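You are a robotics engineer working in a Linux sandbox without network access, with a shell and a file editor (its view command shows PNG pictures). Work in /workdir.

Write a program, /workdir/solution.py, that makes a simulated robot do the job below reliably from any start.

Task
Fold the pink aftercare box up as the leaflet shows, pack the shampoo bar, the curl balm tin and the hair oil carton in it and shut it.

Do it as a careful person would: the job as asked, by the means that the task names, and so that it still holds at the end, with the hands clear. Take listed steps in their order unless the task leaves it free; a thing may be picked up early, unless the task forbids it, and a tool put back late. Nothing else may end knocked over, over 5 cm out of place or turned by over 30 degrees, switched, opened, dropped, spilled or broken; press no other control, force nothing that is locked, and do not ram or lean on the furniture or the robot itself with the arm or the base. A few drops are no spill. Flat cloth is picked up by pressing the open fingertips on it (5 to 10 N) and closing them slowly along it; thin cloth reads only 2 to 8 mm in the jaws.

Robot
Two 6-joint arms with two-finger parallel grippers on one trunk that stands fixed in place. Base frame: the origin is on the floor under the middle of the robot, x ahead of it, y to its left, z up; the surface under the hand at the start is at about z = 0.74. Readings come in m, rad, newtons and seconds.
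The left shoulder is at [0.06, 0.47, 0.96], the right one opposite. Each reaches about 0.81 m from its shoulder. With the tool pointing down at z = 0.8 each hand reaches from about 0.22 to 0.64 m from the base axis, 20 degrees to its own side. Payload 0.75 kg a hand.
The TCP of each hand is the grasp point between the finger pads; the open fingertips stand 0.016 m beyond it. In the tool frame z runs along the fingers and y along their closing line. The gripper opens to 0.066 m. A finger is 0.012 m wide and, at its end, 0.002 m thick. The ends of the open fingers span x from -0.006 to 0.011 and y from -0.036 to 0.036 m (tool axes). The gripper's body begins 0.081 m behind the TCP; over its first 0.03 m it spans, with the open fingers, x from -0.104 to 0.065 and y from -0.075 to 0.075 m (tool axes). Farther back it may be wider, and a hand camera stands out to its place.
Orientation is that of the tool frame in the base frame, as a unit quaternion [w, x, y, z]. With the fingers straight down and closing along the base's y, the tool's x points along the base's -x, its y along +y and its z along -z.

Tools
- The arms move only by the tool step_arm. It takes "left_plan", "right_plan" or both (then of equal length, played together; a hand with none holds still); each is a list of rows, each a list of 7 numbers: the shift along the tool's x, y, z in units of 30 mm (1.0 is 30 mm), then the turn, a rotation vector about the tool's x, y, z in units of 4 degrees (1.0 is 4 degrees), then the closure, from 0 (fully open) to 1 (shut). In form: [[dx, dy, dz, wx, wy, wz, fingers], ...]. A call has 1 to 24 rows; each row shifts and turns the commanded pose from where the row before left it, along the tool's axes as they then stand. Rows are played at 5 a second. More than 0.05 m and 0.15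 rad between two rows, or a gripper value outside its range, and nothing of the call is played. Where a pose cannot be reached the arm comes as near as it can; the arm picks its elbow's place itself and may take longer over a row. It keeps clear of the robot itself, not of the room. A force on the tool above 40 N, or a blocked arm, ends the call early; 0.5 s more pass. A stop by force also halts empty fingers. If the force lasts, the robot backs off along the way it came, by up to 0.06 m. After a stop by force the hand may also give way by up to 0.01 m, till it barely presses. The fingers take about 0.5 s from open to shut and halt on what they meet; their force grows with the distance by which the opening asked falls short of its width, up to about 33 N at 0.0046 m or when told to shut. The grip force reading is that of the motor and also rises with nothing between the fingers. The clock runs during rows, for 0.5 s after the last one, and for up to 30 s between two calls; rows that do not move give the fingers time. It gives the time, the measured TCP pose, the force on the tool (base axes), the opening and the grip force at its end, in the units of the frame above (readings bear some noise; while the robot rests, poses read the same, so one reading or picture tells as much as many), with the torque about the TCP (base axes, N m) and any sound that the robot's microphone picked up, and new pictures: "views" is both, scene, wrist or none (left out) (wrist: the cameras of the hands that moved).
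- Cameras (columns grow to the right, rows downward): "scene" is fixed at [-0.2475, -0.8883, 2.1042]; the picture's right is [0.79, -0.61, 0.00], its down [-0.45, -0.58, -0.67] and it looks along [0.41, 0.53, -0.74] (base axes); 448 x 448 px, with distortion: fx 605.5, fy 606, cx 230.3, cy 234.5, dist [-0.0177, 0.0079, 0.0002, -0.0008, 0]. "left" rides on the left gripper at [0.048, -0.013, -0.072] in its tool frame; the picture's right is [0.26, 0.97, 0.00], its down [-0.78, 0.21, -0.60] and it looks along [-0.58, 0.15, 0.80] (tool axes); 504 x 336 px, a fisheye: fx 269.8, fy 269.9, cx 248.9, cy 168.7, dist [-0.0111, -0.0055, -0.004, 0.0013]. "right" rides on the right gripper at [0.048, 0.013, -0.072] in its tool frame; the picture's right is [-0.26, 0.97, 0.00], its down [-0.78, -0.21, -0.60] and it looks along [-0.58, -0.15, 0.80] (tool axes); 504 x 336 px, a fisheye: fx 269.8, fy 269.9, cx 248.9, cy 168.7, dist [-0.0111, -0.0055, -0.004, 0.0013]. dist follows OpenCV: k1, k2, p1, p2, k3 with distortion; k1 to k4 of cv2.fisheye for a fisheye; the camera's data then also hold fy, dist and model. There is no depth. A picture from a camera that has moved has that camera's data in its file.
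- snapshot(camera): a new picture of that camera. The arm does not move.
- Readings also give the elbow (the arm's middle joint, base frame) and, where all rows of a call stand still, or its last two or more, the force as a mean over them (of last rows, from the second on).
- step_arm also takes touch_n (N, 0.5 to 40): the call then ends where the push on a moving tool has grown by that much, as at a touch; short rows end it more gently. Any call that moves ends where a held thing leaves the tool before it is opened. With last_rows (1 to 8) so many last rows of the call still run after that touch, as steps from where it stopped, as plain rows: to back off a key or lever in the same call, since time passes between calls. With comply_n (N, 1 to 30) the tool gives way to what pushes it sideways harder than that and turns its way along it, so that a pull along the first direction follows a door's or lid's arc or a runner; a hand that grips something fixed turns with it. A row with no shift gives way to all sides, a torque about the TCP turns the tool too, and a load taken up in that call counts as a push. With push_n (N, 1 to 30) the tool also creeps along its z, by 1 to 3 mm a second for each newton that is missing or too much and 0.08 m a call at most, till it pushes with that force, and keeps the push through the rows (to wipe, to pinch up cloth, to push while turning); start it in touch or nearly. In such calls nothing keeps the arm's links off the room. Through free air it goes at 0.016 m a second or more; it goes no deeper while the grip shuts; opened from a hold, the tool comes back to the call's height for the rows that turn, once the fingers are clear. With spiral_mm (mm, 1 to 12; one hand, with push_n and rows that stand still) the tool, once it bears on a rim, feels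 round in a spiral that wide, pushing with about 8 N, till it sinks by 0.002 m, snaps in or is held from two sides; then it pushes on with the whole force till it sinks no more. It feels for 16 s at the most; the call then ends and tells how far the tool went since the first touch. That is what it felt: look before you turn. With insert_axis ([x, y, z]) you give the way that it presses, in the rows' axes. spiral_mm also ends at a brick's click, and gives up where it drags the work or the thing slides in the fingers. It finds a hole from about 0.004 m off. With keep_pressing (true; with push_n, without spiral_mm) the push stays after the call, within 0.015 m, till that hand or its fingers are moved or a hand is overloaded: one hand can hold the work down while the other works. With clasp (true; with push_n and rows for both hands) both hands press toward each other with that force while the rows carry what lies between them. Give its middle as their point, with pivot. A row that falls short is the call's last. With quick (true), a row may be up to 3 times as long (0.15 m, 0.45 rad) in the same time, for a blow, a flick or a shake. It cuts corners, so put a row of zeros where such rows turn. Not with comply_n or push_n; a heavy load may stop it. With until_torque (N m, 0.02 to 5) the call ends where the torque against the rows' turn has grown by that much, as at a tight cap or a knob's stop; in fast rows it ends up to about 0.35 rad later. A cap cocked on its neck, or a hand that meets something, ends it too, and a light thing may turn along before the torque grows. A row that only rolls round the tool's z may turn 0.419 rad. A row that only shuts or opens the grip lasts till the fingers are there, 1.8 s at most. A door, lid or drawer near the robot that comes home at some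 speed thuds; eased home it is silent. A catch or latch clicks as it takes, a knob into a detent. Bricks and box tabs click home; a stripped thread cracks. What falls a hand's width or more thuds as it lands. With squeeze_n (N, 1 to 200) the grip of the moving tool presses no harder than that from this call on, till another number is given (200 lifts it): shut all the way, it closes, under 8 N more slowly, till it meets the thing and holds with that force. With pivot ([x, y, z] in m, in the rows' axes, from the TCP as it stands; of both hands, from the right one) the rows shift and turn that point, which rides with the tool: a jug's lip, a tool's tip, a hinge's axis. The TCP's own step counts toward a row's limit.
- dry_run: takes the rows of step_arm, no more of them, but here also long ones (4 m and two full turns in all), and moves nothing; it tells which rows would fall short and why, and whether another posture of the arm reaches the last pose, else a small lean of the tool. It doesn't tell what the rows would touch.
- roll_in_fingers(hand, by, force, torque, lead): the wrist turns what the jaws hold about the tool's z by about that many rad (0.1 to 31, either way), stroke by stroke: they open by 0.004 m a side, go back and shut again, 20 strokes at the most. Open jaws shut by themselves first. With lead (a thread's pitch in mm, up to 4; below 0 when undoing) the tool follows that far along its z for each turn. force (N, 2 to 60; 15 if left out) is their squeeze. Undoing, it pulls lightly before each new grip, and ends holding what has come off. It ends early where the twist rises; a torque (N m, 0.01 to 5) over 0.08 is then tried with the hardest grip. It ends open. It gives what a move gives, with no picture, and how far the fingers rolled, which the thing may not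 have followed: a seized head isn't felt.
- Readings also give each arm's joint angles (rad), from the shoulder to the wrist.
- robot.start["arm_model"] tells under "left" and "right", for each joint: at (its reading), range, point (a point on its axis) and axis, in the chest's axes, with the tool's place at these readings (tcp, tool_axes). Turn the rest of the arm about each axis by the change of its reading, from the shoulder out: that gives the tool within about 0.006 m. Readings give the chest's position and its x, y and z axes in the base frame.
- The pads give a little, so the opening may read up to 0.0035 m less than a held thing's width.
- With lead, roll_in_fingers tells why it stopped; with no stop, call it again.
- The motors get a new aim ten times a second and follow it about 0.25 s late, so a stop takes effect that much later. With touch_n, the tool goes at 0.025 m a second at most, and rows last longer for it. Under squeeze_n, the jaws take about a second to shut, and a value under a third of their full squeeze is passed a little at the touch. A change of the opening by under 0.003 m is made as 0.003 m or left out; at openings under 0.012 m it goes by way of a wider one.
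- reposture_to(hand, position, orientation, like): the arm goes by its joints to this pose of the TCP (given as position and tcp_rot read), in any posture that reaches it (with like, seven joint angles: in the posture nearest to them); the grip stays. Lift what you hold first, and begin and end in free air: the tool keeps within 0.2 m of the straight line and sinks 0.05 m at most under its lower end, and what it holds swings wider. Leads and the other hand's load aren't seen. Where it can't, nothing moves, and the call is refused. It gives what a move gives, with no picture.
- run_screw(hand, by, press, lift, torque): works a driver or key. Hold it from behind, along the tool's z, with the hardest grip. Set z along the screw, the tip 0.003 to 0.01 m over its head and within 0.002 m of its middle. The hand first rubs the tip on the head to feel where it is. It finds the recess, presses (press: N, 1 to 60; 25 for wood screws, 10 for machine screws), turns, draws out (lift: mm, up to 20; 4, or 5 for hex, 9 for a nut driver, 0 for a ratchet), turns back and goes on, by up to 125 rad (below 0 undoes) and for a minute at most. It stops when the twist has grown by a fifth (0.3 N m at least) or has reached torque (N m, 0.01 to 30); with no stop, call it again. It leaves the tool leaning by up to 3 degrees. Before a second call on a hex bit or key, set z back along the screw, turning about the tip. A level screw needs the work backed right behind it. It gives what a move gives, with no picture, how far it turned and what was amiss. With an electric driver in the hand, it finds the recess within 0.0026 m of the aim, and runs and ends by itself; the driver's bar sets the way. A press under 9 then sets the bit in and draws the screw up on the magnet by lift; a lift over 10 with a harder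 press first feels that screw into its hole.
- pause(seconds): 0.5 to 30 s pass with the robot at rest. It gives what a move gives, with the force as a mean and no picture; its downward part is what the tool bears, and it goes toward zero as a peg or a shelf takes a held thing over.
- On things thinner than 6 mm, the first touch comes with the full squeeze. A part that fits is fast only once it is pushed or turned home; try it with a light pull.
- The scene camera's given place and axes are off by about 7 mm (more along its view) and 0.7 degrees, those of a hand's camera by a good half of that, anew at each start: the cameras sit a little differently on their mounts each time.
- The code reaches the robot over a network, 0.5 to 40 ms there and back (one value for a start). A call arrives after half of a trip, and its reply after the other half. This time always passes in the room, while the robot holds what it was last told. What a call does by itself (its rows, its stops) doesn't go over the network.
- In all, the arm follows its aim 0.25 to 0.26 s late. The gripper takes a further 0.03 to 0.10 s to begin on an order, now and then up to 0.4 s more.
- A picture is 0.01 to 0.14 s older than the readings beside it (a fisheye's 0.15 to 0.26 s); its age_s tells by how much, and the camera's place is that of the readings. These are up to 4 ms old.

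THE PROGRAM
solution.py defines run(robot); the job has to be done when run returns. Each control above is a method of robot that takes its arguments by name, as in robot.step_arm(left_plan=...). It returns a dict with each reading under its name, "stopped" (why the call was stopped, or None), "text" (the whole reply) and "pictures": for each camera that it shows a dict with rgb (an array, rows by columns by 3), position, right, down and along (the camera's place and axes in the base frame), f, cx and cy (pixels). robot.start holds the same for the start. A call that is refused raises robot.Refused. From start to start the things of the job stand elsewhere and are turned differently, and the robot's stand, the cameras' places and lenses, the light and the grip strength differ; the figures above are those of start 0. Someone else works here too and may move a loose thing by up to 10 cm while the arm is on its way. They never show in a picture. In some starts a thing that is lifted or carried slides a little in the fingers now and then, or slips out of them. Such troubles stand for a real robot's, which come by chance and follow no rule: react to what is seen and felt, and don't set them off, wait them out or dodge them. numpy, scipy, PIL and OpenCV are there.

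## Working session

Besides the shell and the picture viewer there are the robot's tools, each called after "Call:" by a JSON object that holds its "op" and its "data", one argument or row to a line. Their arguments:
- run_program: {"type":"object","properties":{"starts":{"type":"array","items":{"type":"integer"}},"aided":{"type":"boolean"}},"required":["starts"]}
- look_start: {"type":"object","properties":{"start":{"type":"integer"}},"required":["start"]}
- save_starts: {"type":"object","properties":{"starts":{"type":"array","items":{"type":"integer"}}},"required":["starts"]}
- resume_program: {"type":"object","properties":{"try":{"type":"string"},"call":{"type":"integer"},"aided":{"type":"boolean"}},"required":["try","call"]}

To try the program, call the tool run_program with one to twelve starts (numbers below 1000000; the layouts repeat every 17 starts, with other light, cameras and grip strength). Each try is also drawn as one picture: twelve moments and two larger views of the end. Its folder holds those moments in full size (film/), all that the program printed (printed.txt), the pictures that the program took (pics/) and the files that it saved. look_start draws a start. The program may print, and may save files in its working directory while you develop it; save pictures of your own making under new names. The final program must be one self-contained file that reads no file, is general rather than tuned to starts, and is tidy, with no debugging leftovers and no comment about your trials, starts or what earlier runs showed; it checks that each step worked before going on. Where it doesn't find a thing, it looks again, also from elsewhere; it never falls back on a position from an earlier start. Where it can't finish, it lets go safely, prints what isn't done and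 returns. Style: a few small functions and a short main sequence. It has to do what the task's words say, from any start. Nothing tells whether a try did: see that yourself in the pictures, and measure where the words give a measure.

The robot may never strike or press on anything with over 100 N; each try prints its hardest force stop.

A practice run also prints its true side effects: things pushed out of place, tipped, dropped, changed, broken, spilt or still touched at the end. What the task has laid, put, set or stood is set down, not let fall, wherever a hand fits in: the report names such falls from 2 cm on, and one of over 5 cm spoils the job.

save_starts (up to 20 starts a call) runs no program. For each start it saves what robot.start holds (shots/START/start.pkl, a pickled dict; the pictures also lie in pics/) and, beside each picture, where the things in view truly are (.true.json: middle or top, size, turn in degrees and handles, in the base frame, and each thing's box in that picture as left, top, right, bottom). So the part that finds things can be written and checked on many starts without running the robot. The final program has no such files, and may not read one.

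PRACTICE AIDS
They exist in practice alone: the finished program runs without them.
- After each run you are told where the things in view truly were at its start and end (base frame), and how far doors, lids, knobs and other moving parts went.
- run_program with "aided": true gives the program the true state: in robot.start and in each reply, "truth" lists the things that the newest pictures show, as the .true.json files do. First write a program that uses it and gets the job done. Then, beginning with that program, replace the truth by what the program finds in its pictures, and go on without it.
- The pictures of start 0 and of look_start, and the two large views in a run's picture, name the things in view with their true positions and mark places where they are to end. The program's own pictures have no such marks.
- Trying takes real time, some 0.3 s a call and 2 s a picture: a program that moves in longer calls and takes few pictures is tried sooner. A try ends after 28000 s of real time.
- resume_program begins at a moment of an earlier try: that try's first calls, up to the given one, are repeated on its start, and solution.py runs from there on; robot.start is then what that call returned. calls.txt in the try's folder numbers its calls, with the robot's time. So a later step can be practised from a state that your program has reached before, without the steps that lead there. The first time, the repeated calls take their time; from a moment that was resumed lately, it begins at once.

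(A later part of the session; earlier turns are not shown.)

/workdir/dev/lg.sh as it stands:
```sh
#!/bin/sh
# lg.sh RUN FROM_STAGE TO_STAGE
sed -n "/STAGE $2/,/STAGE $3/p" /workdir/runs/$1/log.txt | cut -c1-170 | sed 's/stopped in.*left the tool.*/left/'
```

```bash
cd /workdir/dev && cat p4_job.py
```

```text
# Moves that all steps share

def pointing(heading, tilt, roll=0):
    """Tool axes for fingers that lean by tilt so as to point along heading (degrees)."""
    return rz(heading) @ ry(-tilt) @ rz(roll) @ DOWN


def across(F, u, w, tilt, width=0.0, v=0.0, flip=1):
    """Tip pose for jaws that close across the crease F and lean inward by tilt, the inner tip at u, v, w (mm)."""
    R = ry(-tilt)
    return F @ frame(R @ rz(-90 * flip) @ DOWN, (np.array([u, v, w]) + R @ [width / 2, 0, 0]) * MM)


def behind(F, point, width, v, flip):
    """Goal for jaws that lean away from the crease F, the outer tip at a point (u, w in mm)."""
    return across(F, point[0] - 0.743 * width, point[1] + 0.669 * width, -42, width, v, flip), width * MM


def wall_point(angle, along, off=0.0):
    """Place (u, w in mm) of a point at a distance along a panel that stands at an angle, off its middle plane."""
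    a = np.radians(angle)
    return np.array([along * np.cos(a) + off * np.sin(a), along * np.sin(a) - off * np.cos(a)])


def raised(T, height):
    return frame(np.eye(3), [0, 0, height]) @ T


def backed(T, distance):
    return T @ frame(np.eye(3), [0, 0, -distance])


FROM_FRONT = pointing(90, 38, -90)  # the right hand's stance at the front wall


class Job:
    """The two arms and the things as last seen."""

    def __init__(self, robot):
        self.left, self.right = Arm(robot, "left"), Arm(robot, "right")
        self.box = Box(*self.left.tip()[:2, 3], 0)
        self.focus, self.first_y, self.spots, self.doubted = 0, None, {}, np.zeros(2)

    def on_box(self, point, R=DOWN):
        return self.box.panel("base") @ frame(R, np.array(point, float) * MM)

    def latched(self):
        return self.left.clicks + self.right.clicks > 0

    def travel(self, arm, tip, width, **options):
        poses = placed(self.box)[BLANK.piece]
        top = ((poses[:, 2, :3] * BLANK.points).sum(1) + poses[:, 2, 3]).max()
        arm.travel(tip, width, max(TABLE + 0.09, top + 0.035), **options)

    def doubt(self, thing, place):
        """Break off because a thing seems gone from a place, unless it has been found there again since."""
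        if np.linalg.norm(place - self.doubted) > 0.004:
            self.doubted = place
            raise Mishap(thing + " is no longer where it was")

    def hover(self, arm, tip, width):
        """Go to a pose near the box and see that the box is still where it was."""
        self.travel(arm, tip, width, wait=2, views="wrist")
        place = np.array([self.box.x, self.box.y])
        if not (self.left.push.any() or self.right.push.any()) and has_moved(View(arm, place), deepcopy(self.box)):
            self.doubt("the box", place)

    def alight(self, arm, tip, width, heights=(22, 8)):
        """Come straight down on a pose, trimming the arm's error on the way."""
        self.hover(arm, raised(tip, 60 * MM), width)
        for height in heights:
            arm.go([(raised(tip, height * MM), width)], 0.015)
            arm.trim()
        arm.go([(tip, width)], 0.004)

    def close_in(self, arm, tip, width):
        """Come to a pose along the fingers, trimming the arm's error on the way."""
        self.hover(arm, backed(tip, 0.075), width)
        arm.go([(backed(tip, 0.035), width)], 0.015)
        arm.trim()
        arm.go([(tip, width)], 0.008)

    def hold_down(self, arm, point, R, newtons):
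        self.alight(arm, self.on_box(point, R), 0, heights=(10,))
        arm.press(newtons)
        log("holds", arm)

    def park(self, arm):
        if arm is self.left:
            self.travel(arm, self.on_box((-20, 270, 240), pointing(-90, 0)), OPEN)
        else:
            self.travel(arm, frame(DOWN, [0.36, -0.4, TABLE + 0.22]), OPEN)

    def picture(self, arm, target, heading, tilt, roll, distance):
        """Picture a point from a distance, just clear of the fingertips; tilt further where the reach asks for it."""
        for more in (0, 10, 20, 30):
            R = pointing(heading, tilt + more, roll)
            tip = frame(R, target - R @ (distance * unit(np.array([-0.4, 0, 1])) + [0.045, 0, -0.088]))
            with suppress(OutOfReach):
                self.travel(arm, tip, OPEN, wait=2, views="wrist")
                return View(arm, target)
        raise OutOfReach("the %s hand's camera does not get there" % arm.name)

    def look(self, *creases):
        """Picture the box from two sides and measure it anew; look again from farther off if that fails."""
        tries = (0.31, creases, 20), (0.38, HINGES, 44), (0.38, creases, 100), (0.26, HINGES, 44)
        for distance, names, turn in tries:
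            target = self.on_box((-10, self.focus, 30))[:3, 3]
            target[:2] = np.clip(target[:2], (0.35, -0.02), (0.46, 0.45))
            views = [self.picture(self.left, target, heading, 0, 0, distance) for heading in (0, -90)]
            box, seen = self.box, deepcopy(self.box)
            quality = fit_box(views, seen, names, turn)
            surprises = sum(abs(seen.fold[name] - box.fold[name]) > 25 for name in HINGES if name not in creases)
            if quality - 0.08 * surprises > 0.5:
                box.x, box.y, box.yaw = seen.x, seen.y, seen.yaw
                box.fold.update(seen.fold)
                return
        raise Mishap("the box is not to be made out")

    def release(self):
        """Open both hands and draw them out of whatever they touch, the one that holds the box down last."""
        for arm in sorted((self.left, self.right), key=lambda arm: arm.push[2] < -4):
            here, width = arm.tip(), min(OPEN, arm.opening + 0.012)
            if here[2, 3] < TABLE + 0.18:
                with suppress(Mishap):
                    arm.go([(backed(here, 0.003), width)], wait=3, squeeze_n=200)
                    arm.go([(backed(here, 0.015), 0.05), (backed(here, 0.03), OPEN), (backed(here, 0.08), OPEN)], 0.008)
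        self.park(self.right)

    def attempt(self, what, done, act, creases=(), tries=3):
        """Act and look till a step is done."""
        for _ in range(tries):
            if done():
                return
            try:
                act()
            except Mishap as trouble:
                print(what, "-", trouble)
                self.release()
            self.look(*creases)
        if not done():
            raise Mishap(what)

    def fold(self, name, least, act, also=(), tries=3):
        self.attempt("folding the " + name, lambda: self.box.fold[name] >= least, lambda: act(self, name),
                     (name, *also), tries)


# Getting ready

TOURS = {  # point along the blank (mm), heading, tilt, roll, distance
    "left": ((120, 0, 20, -90, 0.34), (0, -90, 20, 180, 0.24), (0, -90, 40, 90, 0.34), (120, -90, 40, 180, 0.24),
             (120, 90, 20, -90, 0.24), (120, 180, 20, 90, 0.24)),
    "right": ((-70, 90, 20, -90, 0.34), (-70, 90, 40, 180, 0.24), (0, 90, 40, 0, 0.34), (-70, 90, 40, 0, 0.34),
              (0, 90, 40, 90, 0.34), (-70, 45, 20, 90, 0.34)),
}


def find_blank(job):
    for y in (job.box.y + 0.05, 0.25, -0.05):
        job.box = Box(0.42, y, 0)
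        if pair_roughly(job.picture(job.left, np.array([0.4, y, TABLE]), 0, 0, 0, 0.4), job.box):
            return
    raise Mishap("finding the blank")


def learn_errors(job, arm):
    """Picture the flat blank from all round to learn where the arm's fingertips and camera truly are."""
    for _ in range(3):
        pairs = []
        for along, *viewpoint in TOURS[arm.name]:
            with suppress(Mishap):
                view = job.picture(arm, job.on_box((-20, along, 0))[:3, 3], *viewpoint)
                misses = pair_roughly(view, Box(job.box.x, job.box.y, job.box.yaw))
                pairs += [(view, misses)] * bool(misses)
        if len(pairs) >= 4 and calibrate(arm, job.box, pairs, 0.05 if arm is job.left else 1e-4) < 0.8:
            return
        arm.correct(np.zeros(15))
        if arm is job.left:
            find_blank(job)
        else:
            job.park(arm)
            job.look()
            job.park(job.left)
    raise Mishap("measuring the %s arm against the blank" % arm.name)


def shove(job, x, y):
    """Press a hand on each end of the flat blank and slide it to a place, square to the robot."""
    start, end, paths = job.box.panel("base"), frame(np.eye(3), [x, y, TABLE]), []
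    hands = (job.left, (40, 180, CARD), pointing(-40, 10)), (job.right, (-45, -150, CARD), pointing(55, 31))
    for arm, point, R in hands:
        job.hold_down(arm, point, start[:3, :3].T @ R, 11)
        places = [apply(blend(start, end, s), np.array(point) * MM) for s in np.arange(1, 21) / 20]
        paths.append((arm, [(frame(R, place), 0) for place in places]))
    together(*paths)
    for keep in (1, 1, 0):
        for arm, _ in paths:
            log("slid", arm)
            arm.trim(0.04 * keep, 1)
        together(*[(arm, path[-1:] * 2) for arm, path in paths])
    job.box.x, job.box.y, job.box.yaw = x, y, 0
    let_go(job.right)
    job.park(job.right)
    let_go(job.left)


def on_side(job, name, height, u=0.0):
    """Pose of the left hand on a standing side; on the left one it keeps back, out of the right hand's way."""
    v, lean = (-24, 27) if name == "left side" else (0, 0)
    return across(job.box.crease(name), u, height, 0, 0, v) @ frame(ry(lean), np.zeros(3))


def take_side(job, name):
    job.alight(job.left, on_side(job, name, 27, wall_point(job.box.fold[name], 40)[0]), 40 * MM, heights=(30,))
    job.left.grip(0, 15, wait=6)


def leave_side(job, name):
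    goals = [(on_side(job, name, height), width) for height, width in ((27, 0.02), (32, 0.036), (90, 0.04))]
    job.left.go(goals, 0.015, squeeze_n=200)


def carry(job, x, y):
    """Take the box by its right side and set it at a place, square to the robot."""
    arm, box, side = job.left, job.box, "right side"
    take_side(job, side)
    box.x, box.y, box.yaw = x, y, 0
    arm.go([(on_side(job, side, 28), 0)], 0.012)
    arm.trim()
    arm.go([(on_side(job, side, 27), 0)], wait=1)
    log("carried", arm)
    leave_side(job, side)


def bring(job, x, y, within=0.014):
    box = job.box
    move = carry if box.fold["right side"] > 60 else shove
    job.attempt("moving the box into reach", lambda: max(abs(box.x - x), abs(box.y - y)) < within and abs(box.yaw) < 5,
                lambda: move(job, x, y), tries=4)


def centre(job, within=0.014):
    """Bring the blank where both hands reach it, no nearer to the tray than it lay."""
    bring(job, 0.39 if job.box.fold["right side"] > 60 else 0.378, max(0.17, job.first_y), within)


def get_ready(job):
    """Measure both arms against the blank, till that was done with the blank lying still where it is to be folded."""
    job.park(job.right)
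    find_blank(job)
    for _ in range(5):
        learn_errors(job, job.left)
        x, y, job.first_y = job.box.x, job.box.y, job.first_y or job.box.y
        job.park(job.left)
        learn_errors(job, job.right)
        job.park(job.right)
        job.look()
        centre(job)
        if np.hypot(job.box.x - x, job.box.y - y) < 0.004:
            return
    raise Mishap("measuring the arms against the blank")


# The sides and their ears

class Lever:
    """One fingertip stands inside a crease and holds the blank while the other works the flap (mm, degrees)."""

    def __init__(self, job, F, length, angle, flip, v=0, farthest=33):
        self.job, self.arm, self.F, self.length, self.v, self.flip = job, job.left, F, length, v, flip
        self.rise = length * np.sin(np.radians(angle))
        self.inside = min(59 - length * np.cos(np.radians(angle)) - CARD / 2 * self.rise / length, farthest)
        self.lean = -1.8 if angle < 12 else 1

    def __enter__(self):
        self.job.alight(self.arm, self.pose(self.lean, 66), OPEN)
        return self

    def __exit__(self, *_):
        self.upright(2, 0)
        self.arm.go([(self.pose(2, 66, 6), OPEN), (self.pose(2, 66, 60), OPEN)], 0.015)
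        log("off", self.arm)

    def pose(self, lean, opening, lift=0.0):
        return across(self.F, -self.inside, CARD / 2 + lift, lean, opening, self.v, self.flip)

    def span(self, lean):
        """Jaw opening at which the flap's edge stays where the outer finger caught it."""
        t = np.radians(lean)
        return np.sqrt(max(self.length ** 2 - (self.rise + self.inside * np.sin(t)) ** 2, 0)) + self.inside * np.cos(t)

    def catch(self, press, squeeze):
        self.arm.press(press)
        self.arm.grip((self.span(0) - 7) * MM, squeeze, wait=6)
        log("caught", self.arm, 1)

    def rock(self, lean, **options):
        slack = self.arm.opening / MM - self.span(self.lean)
        leans = np.linspace(self.lean, lean, 2 + int(abs(lean - self.lean) / 3.5))[1:]
        goals = [(self.pose(a, self.span(a) + slack), (self.span(a) + slack - 5) * MM) for a in leans]
        self.lean = lean
        self.arm.go(goals, 0.024, push=self.arm.push, **options)
        log("rock %d" % lean, self.arm, 1)

    def jaws(self, lean, opening, step=0.012, **options):
        self.lean = lean
        self.arm.go([(self.pose(lean, opening), opening * MM)], step, **{"push": self.arm.push, **options})
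        log("jaws %d %d" % (lean, opening), self.arm, 1)

    def upright(self, lean, press=8):
        self.arm.follow([(self.arm.aim, self.arm.width)], (0, 0, -8))
        self.jaws(self.lean, min(66, self.arm.opening / MM + 4), squeeze_n=200)
        self.arm.go([(self.pose(0.6 * self.lean, 58), 58 * MM), (self.pose(lean, 66), OPEN)], 0.01, push=(0, 0, -press))
        self.lean = lean

    def close(self):
        """Close the jaws step by step; tells whether they came all the way."""
        while self.arm.opening > 11 * MM:
            opening = max(self.arm.opening / MM - 10, 6)
            self.jaws(42, opening, 0.002, squeeze_n=10)
            if self.arm.opening / MM > opening + 4:
                return self.arm.opening < 25 * MM
        return True

    def lift(self):
        """Catch a low flap by its edge and rock it up: a little at first, so that the second catch is sure."""
        if self.rise < 5:
            self.catch(23, 15)
            self.rock(14)
            self.rock(2)
            self.jaws(-1.5, min(66, self.arm.opening / MM + 6), 0.003, squeeze_n=200)
        if self.rise < 0.33 * self.length:
            self.catch(19, 9)
            self.rock(16)
            self.rock(32)
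            self.rock(44, squeeze_n=8)
            self.upright(0)
            self.rise = 0.42 * self.length

    def fold(self):
        for _ in range(2):
            if self.rise < 0.75 * self.length:
                self.catch(19, 9)
                for lean in (16, 30, 42):
                    self.rock(lean)
            else:
                self.arm.press(19)
                self.jaws(20, 54, squeeze_n=10)
                self.jaws(42, 34)
            if self.close():
                return
            self.upright(0)
            self.rise = 0.62 * self.length

    def flatten(self, lean, openings):
< truncated lines 359-531 >
...": 89})
    curl(job)
    job.box.fold.update(zip(FRONT, (51, 54, 55)))
    for _ in range(3):
        if not job.left.push.any():
            anchor_base(job)
        rub_roll(job, (3,), wait=6, squeeze_n=200)
        for _ in range(4):
            if arm.opening > 10.5 * MM:
                rub_roll(job, (-13,))
                rub_roll(job, (-3 if arm.opening < 12 * MM else 3,))
        press_ridge(job)
        if job.latched():
            job.box.fold.update(zip(FRONT + ("right side", "left side"), (90, 80, 100, 89, 89)))
            break
    way_out = ((-20, 8), 0, 28), ((-58, 20), 0, 66), ((-58, 80), 0, 66)
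    arm.go([on_roll(job, *pose) for pose in way_out], 0.01, squeeze_n=200)
    log("off", arm)
    job.park(arm)


def near_tray(job):
    """Bring the box, its front now off the table, nearer to the right arm."""
    bring(job, 0.372, max(0.075, job.first_y - 0.125))


def fold_front(job):
    fold, job.focus = job.box.fold, -30
    job.fold("front wall", 18, raise_front, FRONT[1:], tries=4)
    job.attempt("rolling the front wall in", lambda: job.latched() and fold["front wall"] > 83,
                lambda: roll_home(job), FRONT[:1])


# The back wall, the lid's wings and its tuck

TOP = "back wall", "lid", "right lid wing", "left lid wing", "lid flap"


def hold_front(job):
    arm = job.right
    if not arm.push.any():
        near_tray(job)
        job.park(job.left)
        job.alight(arm, across(job.box.crease("front wall"), -3.4, 22, 0, 0, -30, 1), 36 * MM, heights=(40,))
        arm.grip(0, 18, wait=5)
        arm.follow([(arm.aim, 0)], (0, 0, -6), wait=2)
        log("holds", arm)


def raise_back(job, name):
    """Tilt the box by its front wall, get a finger under the lid's end and swing the back wall up."""
    hold_front(job)
    arm, F, base = job.left, job.box.crease(name), job.box.panel("base")
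    held, edge = job.right.tip(job.right.aim), apply(base, [0, -78 * MM, 0])
    end = 233 if job.box.fold["lid flap"] < 30 else 192

    def tilt(angle):
        R = rotv(np.radians(angle) * base[:3, 0])
        job.right.go([(frame(R, edge - R @ edge) @ held, 0)], 0.01, push=job.right.push)

    def under_lid(wall, bend=0):
        return behind(F, wall_point(wall, 49) + wall_point(wall + bend, end - 69), 66, 0, 1)

    tilt(8)
    job.alight(arm, *behind(F, (end + 12, 9), 66, 0, 1), heights=(10,))
    arm.go([behind(F, (end - 19, 9), 66, 0, 1)], 0.008)
    log("under", arm)
    arm.go([under_lid(8)], 0.01)
    tilt(0)
    arm.go([under_lid(wall) for wall in (25, 45, 65, 80, 90)] + [under_lid(90, 15)], 0.02)
    log("raised", arm)
    arm.go([under_lid(wall) for wall in (90, 75, 60, 45, 30)], 0.025)
    arm.go([(backed(under_lid(30)[0], 0.08), OPEN)], 0.02)
    job.box.fold[name] = 36


def turn_pinched(arm, pose, first, peak, last, squeeze):
    """Pinch a flap, turn it to a peak, ease it back and draw off."""
    arm.grip(0, squeeze, wait=6)
    log("pinched", arm)
    arm.go([(pose(a), 0) for a in np.linspace(first, peak, 10)[1:]], 0.024, wait=6)
    log("turned", arm)
    arm.go([(pose(a, True), 0) for a in np.linspace(peak, last + 3, 5)[1:]], 0.024)
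    off = pose(last, True)
    arm.go([(off, 0.016), (backed(off, 0.005), 0.02), (backed(off, 0.06), 0.03)], 0.015, squeeze_n=200)


def pinch_wing(job, name):
    """Take a wing from beyond the raised lid's end and turn it past square."""
    hold_front(job)
    F, up, first = job.box.crease(name), -1 if "right" in name else 1, job.box.fold[name]

    def pose(angle, _=False):
        R = ry(-angle) @ rx(90 * up) @ ry(22 * np.clip((angle - 30) / 90, 0, 1)) @ rz(180) @ DOWN
        return F @ frame(R, ry(-angle) @ [33 * MM, -up * 38 * MM, 0])

    job.close_in(job.left, pose(first), 40 * MM)
    turn_pinched(job.left, pose, first, 152, 82, 24)
    job.box.fold[name] = 82


def pinch_tuck(job, name):
    """Take the tuck by its edge and turn it over while the lid is laid back. It must stay springy to hold the lid."""
    hold_front(job)
    fold, first = job.box.fold, job.box.fold[name]

    def pose(angle, laid=False):
        share = 0 if laid else min(1, 1.6 * (136 - angle) / (136 - first))
        F = job.box.crease(name, {key: share * fold[key] for key in TOP[:2]})
        return across(F, *wall_point(angle, 18), angle - 90)

    job.close_in(job.left, pose(first), 40 * MM)
    turn_pinched(job.left, pose, first, 136, 74, 20)
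    fold.update({name: 72, "back wall": 3, "lid": 0})


def set_wing(job, name):
    hold_front(job)
    F, way = job.box.crease(name, {"back wall": 0, "lid": 0}), 1 if "right" in name else -1
    with Lever(job, F, 41.4, job.box.fold[name], way, 10 * way, farthest=44) as lever:
        lever.flatten(35, (38, 26, 0.38 * lever.inside))
    job.box.fold.update({name: 91, "back wall": 3})


def fold_lid(job):
    for ear in ("right back ear", "left back ear"):
        job.fold(ear, 84, pinch_ear)
    job.release()
    job.focus = 170
    job.fold("back wall", 25, raise_back, TOP[1:])
    for wing in TOP[2:4]:
        job.fold(wing, 62, pinch_wing, TOP[:2])
    job.fold("lid flap", 60, pinch_tuck, TOP[:2])
    for wing in TOP[2:4]:
        job.fold(wing, 86.5, set_wing, TOP[:2])
    job.fold("back wall", 25, raise_back, TOP[1:2])
    job.release()
    job.look()


# Packing

def seek(job, name):
    """Look for one of the goods where it is expected, then all over the right hand's part of the table."""
    arm, expected = job.right, job.spots.get(name)
    places = [(*expected[:2], 0.27)] if expected is not None else []
    places += [(x, job.first_y - dy, 0.36) for dy in (0.34, 0.47, 0.21) for x in (0.35, 0.5)]
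    for x, y, distance in places[:3] + [(job.box.x - 0.02, job.box.y - 0.03, 0.3)] + places[3:]:
        dx, dy = [x, y] - arm.points[0][:2]
        try:
            view = job.picture(arm, np.array([x, y, TRAY]), np.degrees(np.arctan2(dy, dx)), 0, 0, distance)
        except OutOfReach:
            continue
        if abs(y - job.box.y) < 0.08:
            refine([view], job.box, [], (12, 6, 3))
            log_glance(view)
        spot = find_good(view, name, (x, y), 0.65 * distance)
        if spot is not None:
            job.spots[name] = spot
            return spot
    raise Mishap("finding the " + name)


def carry_path(job, pick, put):
    """Poses that keep a good low over the table and lift it just over the box's wall."""
    poses = [blend(pick, put, s) for s in np.linspace(0, 1, 9)]
    distances = [np.hypot(T[0, 3] - job.box.x, T[1, 3] - job.box.y) for T in poses]
    return [raised(T, height) for T, height in zip(poses, np.interp(distances, (0.17, 0.21), (0.064, 0.036)))]


SLANTS = (0, 0), (0, 180), (14, 0), (14, 180), (25, 180), (26, 0), (36, 180)  # tilt, and roll that lifts the camera


def on_good(spot, R):
    return frame(R, [*spot[:2], TRAY + 0.009])


def plan_grasp(job, name, spot):
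    """Fingertip poses on a good where it lies and where it goes, tilted no more than the reach asks; or None."""
    _, tint, place, turn = GOODS[name]
    starts, ends = ((spot[2], spot[2] + 180), (turn, turn + 180)) if tint else (range(0, 360, 45), (80,))
    plans = []
    for (tilt, roll), start, end in product(SLANTS, starts, ends):
        pick = on_good(spot, pointing(start, tilt, roll))
        put = job.on_box((*place, CARD + 9), pointing(end, tilt, roll))
        run = job.right.posture([put, *carry_path(job, pick, put)[::-2], pick, raised(pick, 0.09)], 0.1)
        if run is not None:
            plans.append((tilt + 10 * gap(pick, put)[1] + 200 * max(0, 0.9 - run[:, 2].min()), pick, put))
    return min(plans, key=lambda plan: plan[0])[1:] if plans else None


def lower(arm, pose, heights, width):
    """Come down on a pose in stages, trimming the arm's error on the way, unless something is underneath."""
    for height in heights:
        arm.trim(share=0.5)
        arm.go([(raised(pose, height * MM), width)], 0.008)
        log("down %d" % height, arm, 1)
        if arm.tip()[2, 3] > pose[2, 3] + (height + 4) * MM and arm.force[2] > 8:
            raise Mishap("something is in the way")


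def holds(arm, name):
    return abs(arm.opening / MM - GOODS[name][0][1]) < 13


def pick_up(job, name, spot, pick):
    """Take a last look from just above a good, then grip it."""
    arm, width = job.right, min(OPEN, (GOODS[name][0][1] + 24) * MM)
    job.travel(arm, backed(pick, 0.065) @ frame(np.eye(3), [0.02, 0, 0]), OPEN, wait=2, views="wrist")
    seen = find_good(View(arm, spot), name, spot, 0.09)
    log_good(name, spot, seen)
    if seen is None or np.linalg.norm(seen[:2] - spot[:2]) > 0.012:
        job.doubt("it", spot[:2])
    else:
        pick = blend(pick, frame(rz((seen[2] - spot[2] + 90) % 180 - 90) @ pick[:3, :3], [*seen[:2], pick[2, 3]]), 0.5)
    arm.go([(raised(pick, 0.03), width)], 0.015)
    lower(arm, pick, (18, 5, 0), width)
    arm.grip(0, 7, wait=9)
    log("gripped", arm)
    if not holds(arm, name):
        raise Mishap("it is not between the fingers")
    return pick


def leave_good(arm, pose, room=0.008):
    width = min(OPEN, arm.opening + room)
    arm.grip(width, 7, wait=5)
    arm.go([(raised(pose, 0.02), width), (raised(pose, 0.08), width)], 0.012)


def draw_nearer(job, name, spot):
    """Slide a good that lies too far out for a square grip toward the arm; a skewed grip will do for that."""
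    arm, sideways = job.right, rz(spot[2])[:, 1]
    shift = frame(np.eye(3), 0.045 * sideways * np.sign(sideways[:2] @ (arm.points[0][:2] - spot[:2])))
    for lean, skew, turn in product((0, 9, -9, 17, -17), (0, 12, -12, 22, -22), (0, 180)):
        pick = on_good(spot, rz(spot[2] + turn + skew) @ rx(lean) @ pointing(0, *SLANTS[-1]))
        if arm.posture([raised(pick, 0.09), pick, shift @ pick], 0.1) is not None:
            end = shift @ pick_up(job, name, spot, pick)
            arm.go([(end, 0)], 0.006, wait=2)
            log("drawn", arm)
            job.spots[name] = end[:3, 3]
            return leave_good(arm, end, 0.016)
    raise OutOfReach("the right hand does not reach the " + name)


def move_good(job, name, start, end):
    """Carry the good that the right hand holds to a place and set it down."""
    arm, path = job.right, carry_path(job, start, end)
    for poses, step in ((path[:1], 0.01), (path[1:], 0.02)):
        arm.go([(T, 0) for T in poses], step)
        if not holds(arm, name):
            raise Mishap("it has slipped out of the fingers")
        job.spots[name] = end[:3, 3]
    lower(arm, end, (55, 40, 24, 12), 0)
    arm.go([(end, 0)], 0.006, push=(0, 0, -2), wait=2)
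    log("put", arm)
    leave_good(arm, end)


def put_in(job, name, spot, pick, put):
    """Move a good into the box, or back to where it lay if it does not go in."""
    pick = pick_up(job, name, spot, pick)
    try:
        move_good(job, name, pick, put)
    except Mishap:
        if holds(job.right, name):
            here = job.right.tip()
            here[2, 3] = put[2, 3]
            move_good(job, name, here, pick)
        raise


def pack(job):
    for name, (_, _, place, _) in GOODS.items():
        for tries_left in range(7, -1, -1):
            spot, slack = seek(job, name), np.interp(tries_left, (0, 5), (0.016, 0.008))
            log_good(name, spot, spot)
            if np.linalg.norm(spot[:2] - job.on_box((*place, 0))[:2, 3]) < slack:
                break
            if not tries_left:
                raise Mishap("packing the " + name)
            plan = plan_grasp(job, name, spot)
            try:
                if plan:
                    put_in(job, name, spot, *plan)
                else:
                    draw_nearer(job, name, spot)
            except Mishap as trouble:
                print("packing the", name, "-", trouble)
                job.release()
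    job.park(job.right)
    job.look()


# Shutting

SHUT = (  # back wall, lid, distance of the fingertip from the lid's crease, jaw opening
    (50, 0, 123, 66), (70, 0, 121, 66), (90, 0, 116, 66), (90, 15, 110, 66), (90, 30, 105, 66), (90, 44, 100, 58),
    (90, 53, 98, 40))


def on_lid(job, wall, bend, along, width):
    """Goal for the left hand's fingertip on the outside of the lid."""
    point = wall_point(wall, 49.2) + wall_point(wall + bend, along, 1.5)
    return behind(job.box.crease("back wall"), point, width, 12, 1)


def on_tuck(job, bend, angle, off=1.5):
    """Goal for the right hand's fingertips on the outside of the tuck."""
    u, w = wall_point(90, 49.2) + wall_point(90 + bend, 142.9) + wall_point(90 + bend + angle, 28, off)
    return job.on_box((-16, u + 72.6, w - 1.6), FROM_FRONT), 0


def steer_tuck(job):
    """Bend the tuck inward with the right hand while the left lowers the lid, till it is inside the front wall."""
    left, right, tuck = job.left, job.right, job.box.fold["lid flap"]
    right.go([(job.on_box((-16, y, z), FROM_FRONT), 0) for y, z in ((-82, 64), (-96, 100), (-88, 128))], 0.02)
    right.go([on_tuck(job, 52, tuck, 10), on_tuck(job, 52, tuck), on_tuck(job, 52, 88)], 0.008)
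    right.go([on_tuck(job, 52, 108)], 0.006, push=2.2 * job.box.crease("back wall")[:3, 0])
    log("pushed", right)
    for bends in (range(54, 63, 2), range(64, 71, 2), range(72, 77, 2)):
        together((left, [on_lid(job, 90, b + 2, 98, 40 - (b - 53) * 0.7) for b in bends]),
                 (right, [on_tuck(job, b, 108 + (b - 52) * 0.35) for b in bends]))
        log("both", left)
        log("both", right)
        if left.force[2] > 12:
            raise Mishap("the tuck stands on the front wall")
    left.go([on_lid(job, 90, 82, 98, 24)], 0.006)
    right.go([(backed(right.tip(right.aim), distance), 0) for distance in (0.01, 0.06)], 0.02)


def lower_lid(job):
    """Swing the lid over with the left hand, the right holding the box, and press it home."""
    arm, first, home = job.left, on_lid(job, job.box.fold["back wall"] - 6, 0, 123, 66), on_lid(job, 90, 90, 98, 24)
    job.hold_down(job.right, (-16, -73, 54), FROM_FRONT, 7)
    job.travel(arm, backed(first[0], 0.08), OPEN)
    arm.go([first] + [on_lid(job, *pose) for pose in SHUT], 0.02)
    log("over", arm)
    steer_tuck(job)
    arm.go([home], 0.006)
    arm.press(8)
    log("pressed", arm)
    arm.go([(raised(home[0], 0.012), home[1])], 0.002)
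    job.box.fold.update(zip(TOP, (88, 92, 90, 90, 90)))
    let_go(arm)
    job.park(job.right)


def shut(job):
    fold, job.focus = job.box.fold, 30
    job.attempt("shutting the lid", lambda: fold["back wall"] > 80 and fold["back wall"] + fold["lid"] > 177,
                lambda: lower_lid(job), TOP[:2])


STEPS = get_ready, fold_sides, fold_ears, fold_front, fold_lid, pack, shut


def run(robot):
    job = Job(robot)
    for i, step in enumerate(STEPS):
        try:
            step(job)
        except (Mishap, robot.Refused) as trouble:
            print("Gave up:", trouble)
            print("Not done:", ", ".join(rest.__name__.replace("_", " ") for rest in STEPS[i:]))
            break
    with suppress(Mishap, robot.Refused):
        job.release()
        job.park(job.left)
```

Call:
{"op": "resume_program", "data": {
  "try": "072_start26",
  "call": 658,
  "aided": true
}}

```text
start 26: the program ran to its end; ended at 1328 s after 119 calls; force stops 2, the hardest at 41 N; side effects: none; picture: runs/079_start26/film.png
truly, at the start (base frame, m): pink aftercare box middle [0.495, 0.214, 0.741], turned -8.0 degrees; shampoo bar middle [0.447, -0.106, 0.754], turned -70.0 degrees; pink aftercare box inside top [0.495, 0.216, 0.743], turned -8.0 degrees; curl balm tin middle [0.522, -0.085, 0.754], turned -82.0 degrees; hair oil carton middle [0.592, -0.066, 0.754], turned -77.0 degrees; goods tray middle [0.519, -0.086, 0.745], turned -74.0 degrees; pink aftercare box left front ear middle [0.376, 0.128, 0.741], turned to -0.0 degrees (shut 90.0, open 0.0); pink aftercare box inner wall middle [0.473, 0.059, 0.741], turned to 0.0 degrees (shut 90.0, open 0.0); pink aftercare box left side middle [0.39, 0.229, 0.741], turned to -0.0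 degrees (shut 90.0, open 0.0); pink aftercare box wall top middle [0.477, 0.086, 0.741], turned to -0.0 degrees (shut 90.0, open 0.0); pink aftercare box front wall middle [0.481, 0.114, 0.741], turned to -0.0 degrees (shut 90.0, open 0.0); pink aftercare box left back ear middle [0.405, 0.329, 0.741], turned to 0.0 degrees (shut 90.0, open 0.0); pink aftercare box right front ear middle [0.585, 0.097, 0.741], turned to -0.0 degrees (shut 90.0, open 0.0); pink aftercare box back wall middle [0.51, 0.314, 0.741], turned to -0.0 degrees (shut 90.0, open 0.0); pink aftercare box left lid wing middle [0.429, 0.426, 0.741], turned to 0.0 degrees (shut 90.0, open 0.0); pink aftercare box right side middle [0.6, 0.199, 0.741], turned to -0.0 degrees (shut 90.0, open 0.0)
truly, at the end (base frame, m): pink aftercare box middle [0.367, 0.09, 0.741], turned 0.0 degrees; pink aftercare box inside top [0.367, 0.091, 0.743], turned 0.0 degrees; pink aftercare box back wall middle [0.367, 0.167, 0.766], turned to 87.6 degrees (shut 90.0, open 0.0); pink aftercare box lid middle [0.367, 0.097, 0.787], turned to 95.0 degrees (shut 90.0, open 0.0); pink aftercare box left lid wing middle [0.29, 0.094, 0.768], turned to 90.3 degrees (shut 90.0, open 0.0); pink aftercare box left side middle [0.286, 0.09, 0.766], turned to 89.7 degrees (shut 90.0, open 0.0); pink aftercare box right side middle [0.449, 0.09, 0.766], turned to 89.7 degrees (shut 90.0, open 0.0); pink aftercare box wall top middle [0.368, 0.016, 0.791], turned to 79.1 degrees (shut 90.0, open 0.0); pink aftercare box inner wall middle [0.368, 0.02, 0.768], turned to 99.9 degrees (shut 90.0, open 0.0); pink aftercare box front wall middle [0.368, 0.013, 0.766], turned to 89.5 degrees (shut 90.0, open 0.0); goods tray middle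 [0.519, -0.086, 0.745], turned -74.0 degrees
truly, parts that move: pink aftercare box left front ear turns from 90 (shut) to 0 (open) degrees: -0 at the start, -34.5 to 163.3 on the way, 89.6 at the end; pink aftercare box inner wall turns from 90 (shut) to 0 (open) degrees: 0 at the start, -0.2 to 108.8 on the way, 99.9 at the end; pink aftercare box left side turns from 90 (shut) to 0 (open) degrees: -0 at the start, -0 to 150.4 on the way, 89.7 at the end; pink aftercare box wall top turns from 90 (shut) to 0 (open) degrees: -0 at the start, -0.1 to 97.3 on the way, 79.1 at the end; pink aftercare box front wall turns from 90 (shut) to 0 (open) degrees: -0 at the start, -3.1 to 90.6 on the way, 89.5 at the end; pink aftercare box left back ear turns from 90 (shut) to 0 (open) degrees: 0 at the start, -35 to 165.2 on the way, 89.8 at the end; pink aftercare box right front ear turns from 90 (shut) to 0 (open) degrees: -0 at the start, -19.7 to 161.5 on the way, 89.6 at the end; pink aftercare box back wall turns from 90 (shut) to 0 (open) degrees: -0 at the start, -1.2 to 90.5 on the way, 87.6 at the end
```

```bash
cd /workdir && dev/lg.sh 079_start26 pack shut | cut -c1-220 | head -120; cat runs/079_start26/printed.txt | head
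```

```text
658 STAGE pack t0 real 1096
   fit 0.6 -1.2 1.6 colour 99
   fit 0.4 -1.1 0.7 colour 89
660 GOOD shampoo bar box frame 76 -192 109 true 78 -193 z13 110 tilt 0
   fit 0.5 -0.6 1.1 colour 134
   fit 0.2 -0.8 0.5 colour 129
662 GOOD shampoo bar box frame 78 -189 109 true 78 -193 z13 110 tilt 0
   664 r down 18 79,-190,33 e1,1,2 w 65.9 g 0.1 F0,0,2 (369 87 0 y0 t0) rsi:89 rfe:90 lfe:90 fw:90 wt:79 iw:100 rlw:92 llw:90 lf:73
   665 r down 5 76,-192,17 e-1,-1,-1 w 65.9 g 0.0 F-1,-1,2 (369 87 0 y0 t0)
   666 r down 0 76,-191,11 e-1,-0,-2 w 65.9 g 0.0 F1,1,1 (369 87 0 y0 t0)
  667 r gripped 76,-190,11 e-2,1,-2 w 47.7 g 7.9 F-3,-2,3 (369 87 0 y0 t0)
   670 r down 55 -27,-19,68 e0,2,1 w 47.7 g 7.3 F1,2,1 (369 87 0 y0 t0) lsi:89 rbe:90 lbe:91 bw:35
   671 r down 40 -27,-21,52 e-0,0,-0 w 47.7 g 8.7 F1,1,2 (369 87 0 y0 t0)
   672 r down 24 -28,-22,33 e-1,-1,-3 w 47.7 g 8.4 F2,2,1 (369 87 0 y0 t0)
   673 r down 12 -28,-21,24 e-1,-0,0 w 47.7 g 8.0 F-1,-1,1 (369 87 0 y0 t0)
  674 r put -27,-21,12 e-0,0,0 w 47.7 g 8.1 F0,-0,1 (369 87 0 y0 t0)
  679 r glance 0.88 of 177 err 1 3 0.5
   fit 1.4 -0.5 6.6 colour 80
   fit 1.4 -0.5 6.6 colour 79
679 GOOD shampoo bar box frame -30 -27 88 true -29 -25 z12 89 tilt 0
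   ring 0.53 0.19
682 GOOD curl balm tin box frame 148 -174 179 true 153 -171 z13 98 tilt 0
   ring 0.31 0.25
684 GOOD curl balm tin box frame 151 -174 179 true 153 -171 z13 98 tilt 0
   686 r down 18 151,-174,32 e1,-0,1 w 65.6 g 0.0 F-5,-3,1 (369 87 0 y0 t0)
   687 r down 5 150,-174,17 e0,0,-1 w 65.6 g 0.2 F-6,-3,2 (369 87 0 y0 t0)
   688 r down 0 150,-174,13 e0,0,-0 w 65.6 g 0.0 F-6,-4,2 (369 87 0 y0 t0)
  689 r gripped 152,-173,13 e2,2,0 w 48.3 g 8.6 F1,0,2 (369 87 0 y0 t0)
   692 r down 55 -21,42,67 e-1,0,-0 w 48.3 g 7.6 F-0,-2,2 (369 87 0 y0 t0)
   693 r down 40 -21,42,51 e-1,-0,-1 w 48.3 g 8.5 F-1,-1,2 (369 87 0 y0 t0)
   694 r down 24 -22,41,34 e-2,-1,-2 w 48.3 g 7.9 F-2,-4,1 (369 87 0 y0 t0)
   695 r down 12 -19,43,25 e1,1,1 w 48.3 g 8.2 F-2,-3,2 (369 87 0 y0 t0)
  696 r put -20,41,11 e0,-1,-1 w 48.3 g 8.3 F-5,-7,4 (369 87 0 y0 t0)
  701 r glance 0.90 of 182 err 2 -1 0.6
   ring 0.74 0.25
701 GOOD curl balm tin box frame -20 42 179 true -18 41 z12 88 tilt 0
   fit 2.9 -1.5 38.5 colour 69
   fit 2.8 -2.2 36.6 colour 69
   fit 0.5 -1.6 2.4 colour 53
   fit 59.7 -95.3 26.9 colour 25
   fit 0.4 -1.9 0.4 colour 47
   fit 60.2 -95.9 26.8 colour 25
706 GOOD hair oil carton box frame 225 -150 101 true 226 -153 z13 103 tilt 0
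   fit 1.8 -3.0 25.3 colour 33
   fit 0.3 -1.3 0.6 colour 33
708 GOOD hair oil carton box frame 225 -150 101 true 226 -153 z13 103 tilt 0
   710 r down 18 226,-150,33 e0,1,2 w 52.2 g 0.1 F-7,-4,2 (365 87 0 y0 t0)
   711 r down 5 227,-150,21 e1,1,3 w 52.2 g 0.1 F-3,-2,2 (365 87 0 y0 t0)
   712 r down 0 225,-150,12 e0,1,-1 w 52.2 g 0.2 F-9,-4,2 (365 87 0 y0 t0)
  713 r gripped 226,-149,13 e0,1,-0 w 27.5 g 5.0 F-2,-1,3 (365 87 0 y0 t0)
  714 r drawn 182,-162,12 e1,-2,-1 w 27.5 g 5.7 F9,4,-3 (365 87 0 y0 t0)
   fit 0.4 -0.5 1.4 colour 58
   fit 0.4 -1.3 0.5 colour 50
719 GOOD hair oil carton box frame 181 -162 80 true 183 -163 z13 80 tilt 0
   fit 1.4 -1.5 17.5 colour 36
   fit 0.3 -1.1 0.3 colour 31
722 GOOD hair oil carton box frame 181 -162 79 true 183 -163 z13 80 tilt 0
   724 r down 18 183,-162,33 e1,0,2 w 51.8 g 0.0 F-5,-3,2 (365 87 0 y0 t0)
   725 r down 5 182,-163,18 e1,-0,0 w 51.8 g 0.0 F-6,-5,3 (365 87 0 y0 t0)
   726 r down 0 183,-162,15 e1,0,2 w 51.8 g 0.1 F-2,-2,2 (365 87 0 y0 t0)
  727 r gripped 183,-161,14 e2,2,1 w 27.2 g 8.2 F-5,-2,2 (365 87 0 y0 t0)
   730 r down 55 39,3,65 e-2,1,-2 w 27.2 g 8.0 F-3,-4,1 (365 87 0 y0 t0)
   731 r down 40 38,1,48 e-3,-1,-4 w 27.2 g 8.3 F-5,-5,1 (365 87 0 y0 t0)
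   732 r down 24 40,2,37 e-1,-0,1 w 27.2 g 7.8 F-2,-2,2 (365 87 0 y0 t0)
   733 r down 12 42,2,25 e1,0,1 w 27.2 g 8.1 F-2,-3,2 (365 87 0 y0 t0)
  734 r put 41,2,12 e0,-0,0 w 27.2 g 7.9 F-5,-7,6 (365 87 0 y0 t0)
  739 r glance 0.76 of 177 err 1 -0 0.2
   fit 1.0 -0.8 9.5 colour 56
   fit 1.0 -0.8 9.5 colour 56
739 GOOD hair oil carton box frame 38 0 88 true 38 -1 z12 89 tilt 0
746 LOOK t1277 q0.93 (370 84 1) err -0 -0 -0.1 iw:97[100] peak 14
746 STAGE shut t1277 real 1219
```

View /workdir/runs/079_start26/film.png

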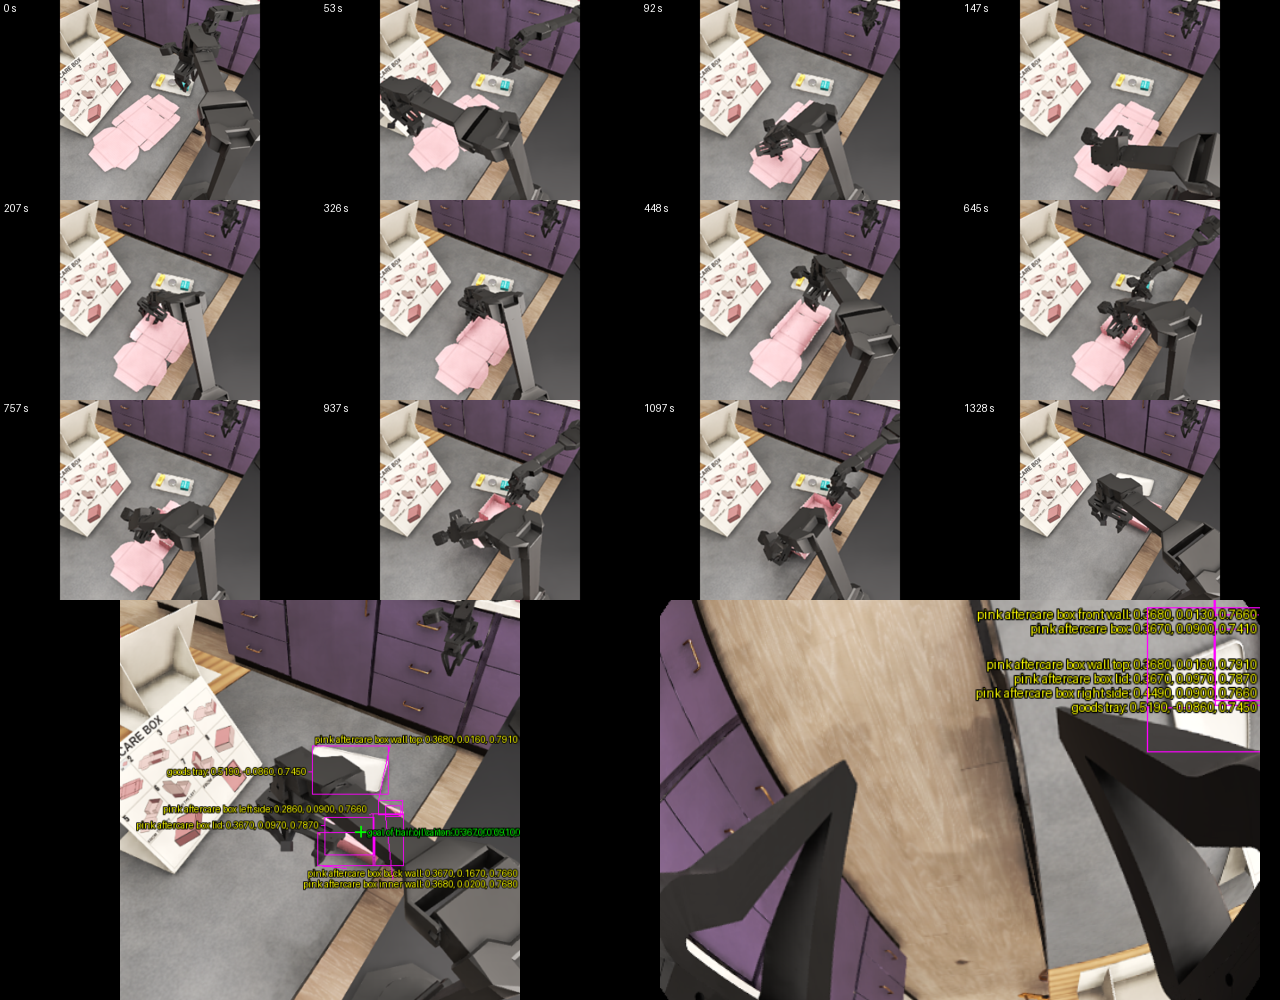

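```bash
cd /workdir; ls runs/079_start26/pics | tail -6; cat dev/final.sh; dev/lg.sh 079_start26 shut | cut -c1-200 | tail -20
```

```text
810_right.json
810_right.png
834_left.json
834_left.png
836_left.json
836_left.png
#!/bin/sh
# builds the finished solution.py (no logging, no dev shim)
cd /workdir/dev; cat p1_arm.py p2_box.py p3_see.py p4_job.py | grep -vE '^\s*log(_[a-z]+)?\(' > ../solution.py; python3 -m py_compile ../solution.py
746 STAGE shut t1277 real 1219
  748 r glance 0.85 of 113 by 2 -2 
  751 r holds -18,-74,50 e-2,-1,-4 w 0.0 g 23.8 F0,-2,9 (368 86 0 y1 t0)
  754 l over -12,-16,127 e-0,-0,2 w 40.0 g 0.0 F0,1,4 (368 86 0 y1 t0) li:51
  757 r pushed -15,-51,110 e1,0,0 w 0.0 g 24.3 F-3,-7,1 (368 85 0 y1 t0) bw:90 lf:100
  758 l both -12,-23,107 e0,0,1 w 34.2 g 0.1 F-3,5,3 (368 86 0 y1 t0) bw:88 li:65 lf:103
  758 r both -16,-55,89 e-0,3,2 w 0.0 g 24.3 F1,-0,2 (368 86 0 y1 t0)
  759 l both -12,-26,92 e0,1,1 w 27.8 g 0.1 F-3,5,4 (368 86 0 y1 t0) li:76
  759 r both -17,-58,70 e-1,3,1 w 0.0 g 24.2 F1,-1,2 (368 86 0 y1 t0)
  760 l both -11,-28,82 e1,0,2 w 25.0 g 0.1 F-3,4,3 (368 88 0 y0 t0) li:82 lf:100
  760 r both -16,-59,56 e-0,3,2 w 0.0 g 24.5 F1,-0,2 (368 88 0 y0 t0)
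  765 l pressed -12,-28,56 e-0,2,-5 w 24.0 g 0.2 F3,-2,8 (368 89 0 y0 t0) li:95 lf:85
773 LOOK t1319 q0.80 (369 88 0) err 0 -0 0.6 iw:97[100] bw:87 li:96 llw:94[90] lf:90[85] peak 9
```

```bash
cd /workdir/dev && sed -n 355,535p p4_job.py
```

```text
            self.upright(0)
            self.rise = 0.62 * self.length

    def flatten(self, lean, openings):
        """Push a standing flap nearly flat and hold it there, so that it springs back only to about square."""
        self.arm.press(17)
        self.jaws(lean / 2, 64, squeeze_n=15)
        self.jaws(lean, 55)
        for opening in openings:
            self.jaws(lean, opening, 0.003)
        self.arm.press(19, self.arm.push[2])
        self.arm.follow([(self.arm.aim, self.arm.width)], self.arm.push, wait=4)
        log("flat", self.arm)


def raise_side(job, name):
    angle = job.box.fold[name]
    centre(job, 0.014 if angle < 12 else 0.04)
    with Lever(job, job.box.crease(name), 49.3, angle, 1 if "right" in name else -1) as lever:
        lever.lift()
        lever.fold()
    job.box.fold[name] = min(angle + 45, 76)


def set_side(job, name):
    centre(job, 0.04)
    with Lever(job, job.box.crease(name), 49.3, job.box.fold[name], 1 if "right" in name else -1, farthest=46) as lever:
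        lever.flatten(34, (26, 19, 0.3 * lever.inside))
    job.box.fold[name] = 85


def fold_sides(job):
    for side in ("right", "left"):
        ears = side + " front ear", side + " back ear"
        job.fold(side + " side", 66, raise_side, tries=6)
        with suppress(Mishap):
            job.fold(side + " side", 81, set_side, ears, tries=2)
        job.fold(side + " side", 78, set_side, ears)


def pinch_ear(job, name):
    """Take an ear from above and turn it far past square, while the right hand holds the blank down."""
    arm, side, first = job.left, HINGES[name][0], job.box.fold[name]
    right = side == "right side"
    if job.latched():
        job.hold_down(job.right, (-40 if right else 40, -73, 54), FROM_FRONT, 8)
    elif not job.right.push.any():
        centre(job)
        job.hold_down(job.right, (-60 if right else 60, -168, 6), pointing(62, 32), 8)
    up, F = 1 if right == ("back" in name) else -1, job.box.crease(name, {side: 88})
    slant, peak = {"left front ear": (28, 165), "right front ear": (10, 165)}.get(name, (0, 170))

    def pose(angle, height=35):
        R = ry(-angle) @ rx(90 * up) @ ry(-slant * np.clip((140 - angle) / 70, 0, 1)) @ rz(180 * right) @ DOWN
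        return F @ frame(R, ry(-angle) @ [46 * MM, -up * height * MM, 0])

    job.alight(arm, pose(first), 40 * MM, heights=(30,))
    arm.grip(0, 15, wait=6)
    log("pinched", arm)
    arm.go([(pose(a), 0) for a in np.linspace(first, peak, 10)[1:]], 0.024, wait=8)
    log("turned", arm)
    arm.go([(pose(a), 0) for a in (148, 130, 112, 94)], 0.024)
    arm.go([(pose(92), 0.016), (pose(92, 40), 0.02), (pose(92, 80), 0.03)], 0.015, squeeze_n=200)
    job.box.fold[name] = 88


def let_go(arm, height=0.08):
    here = arm.tip(arm.aim)
    arm.go([(raised(here, 0.006), arm.width), (raised(here, height), arm.width)], 0.03)


def fold_ears(job):
    for side in ("right", "left"):
        job.fold(side + " front ear", 78, pinch_ear, tries=4)
        job.fold(side + " back ear", 86.5, pinch_ear, tries=4)
        let_go(job.right)
        job.park(job.right)


# The front wall and its roll

FRONT = "front wall", "wall top", "inner wall"


def raise_front(job, name):
    """Tilt the box by its left side, get a right fingertip under the front's edge and sweep the front wall up."""
    centre(job, 0.025)
    arm, left, side, F = job.right, job.left, "left side", job.box.crease(name)

    def under(*points):
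        return [behind(F, point, 50, -50, -1) for point in points]

    job.park(left)
    job.alight(arm, *under((116, 1.5))[0])
    take_side(job, side)
    left.go([(on_side(job, side, 45), 0)], 0.008)
    log("tilted", left)
    arm.go(under((94, 1.5)), 0.006)
    log("under", arm)
    left.go([(on_side(job, side, 27), 0)], 0.006)
    left.press(12)
    log("holds", left)
    with suppress(OutOfReach):
        for goal in under((87, 27), (73, 49), (54, 67), (31, 80), (-8, 79), (-22, 71), (-28, 62)):
            arm.go([goal], 0.008, push=-F[:3, 0])
            log("raise", arm, 1)
    arm.go(under((40, 78), (75, 65), (130, 100)), 0.02)
    job.box.fold.update({"front wall": 44, "wall top": 10, "inner wall": 7})
    job.park(arm)
    leave_side(job, side)


def anchor_base(job):
    job.hold_down(job.left, (0, 46, 4), pointing(-90, 36, 90), 14)


# The right hand's way round the roll: inner fingertip (u, w), tilt, opening, push (u, w).
OVER_STRAIGHT = (((115, 90), -22, 30, (0, 0)), ((90, 64), -22, 40, (0, 0)), ((20, 86), -22, 54, (-1, 0)),
                 ((-14, 89), -22, 56, (-2, -1)), ((-25, 81), -20, 58, (-1, -3)), ((-32, 72), -15, 58, (0, -4)),
                 ((-35, 62), -12, 56, (1, -4)), ((-35, 52), -9, 52, (1, -4)))
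OVER_HOOKED = (((2, 107), -30, 66, (0, 0)), ((-26, 59), -30, 66, (0, 0)), ((-38, 63), -28, 66, (-2, 0)),
               ((-48, 66), -24, 64, (-3, 0)), ((-46, 62), -16, 52, (-3, 0)), ((-35, 52), -9, 42, (-1, -2)))
INSIDE = (((-34, 42), -6, 44, (1, -4)), ((-33, 31), -3, 41, (1, -3)), ((-31, 21), 0, 37, (1, -2)),
          ((-28, 12), 2, 33, (0, -1)), ((-26, 6), 3, 30, (0, 0)))


def on_roll(job, point, tilt, width):
    return across(job.box.crease("front wall"), *point, tilt, width, -50, 1), width * MM


def rub_roll(job, tilts, **options):
    """Rock the jaws that pinch the roll: leaning out they draw the inner wall up, leaning in they push it down."""
    job.right.go([(on_roll(job, (-8.4, 8), tilt, 10)[0], 0) for tilt in tilts], 0.012, **options)
    log("rub %s" % (tilts,), job.right)


def curl(job):
    """Curl the inner wall over the ears and down into the box."""
    arm, F, fold = job.right, job.box.crease("front wall"), job.box.fold
    above, first, *rest = OVER_HOOKED if fold["wall top"] + fold["inner wall"] > 70 else OVER_STRAIGHT
    job.travel(arm, *on_roll(job, *above[:3]))
    arm.go([on_roll(job, *first[:3])], 0.015)
    arm.trim()
    for *pose, push in rest + list(INSIDE):
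        arm.go([on_roll(job, *pose)], 0.005, push=F[:3, :3] @ [push[0], 0, push[1]])
        log("curl %d %d" % pose[0], arm)
        if arm.force[2] > 17:
            raise Mishap("the roll does not give way")


def press_ridge(job):
    """Press on the top of the rolled wall till its tabs click into the base."""
    arm, ridge = job.left, (np.linalg.inv(job.box.panel("base")) @ job.right.tip())[1, 3] / MM

    def over(y, z):
        return job.on_box((60, y, z), pointing(-130, 35, 90)), 0

    let_go(arm, 0.085)
    arm.go([over(0, 90), over(ridge, 80)], 0.025)
    for z, step in ((64, 0.01), (55, 0.004)):
        arm.trim()
        arm.go([over(ridge, z)], step)
    for newtons in (14, 22, 29):
        arm.follow([(arm.aim, 0)], (0, 0, -newtons), wait=3)
        log("press", arm)
        rub_roll(job, (-4, 4))
        if job.latched() and newtons > 20:
            break
    arm.go([over(ridge, 62), over(ridge, 80), over(10, 90)], 0.025)


def roll_home(job):
    """Curl the front wall's roll, pinch it at its foot so that the tabs stand over their slots, and press them in."""
    near_tray(job)
    arm = job.right
    anchor_base(job)
    job.box.fold.update({"right side": 86, "left side": 86, "right front ear": 89, "left front ear": 89})
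    curl(job)
    job.box.fold.update(zip(FRONT, (51, 54, 55)))
    for _ in range(3):
        if not job.left.push.any():
```

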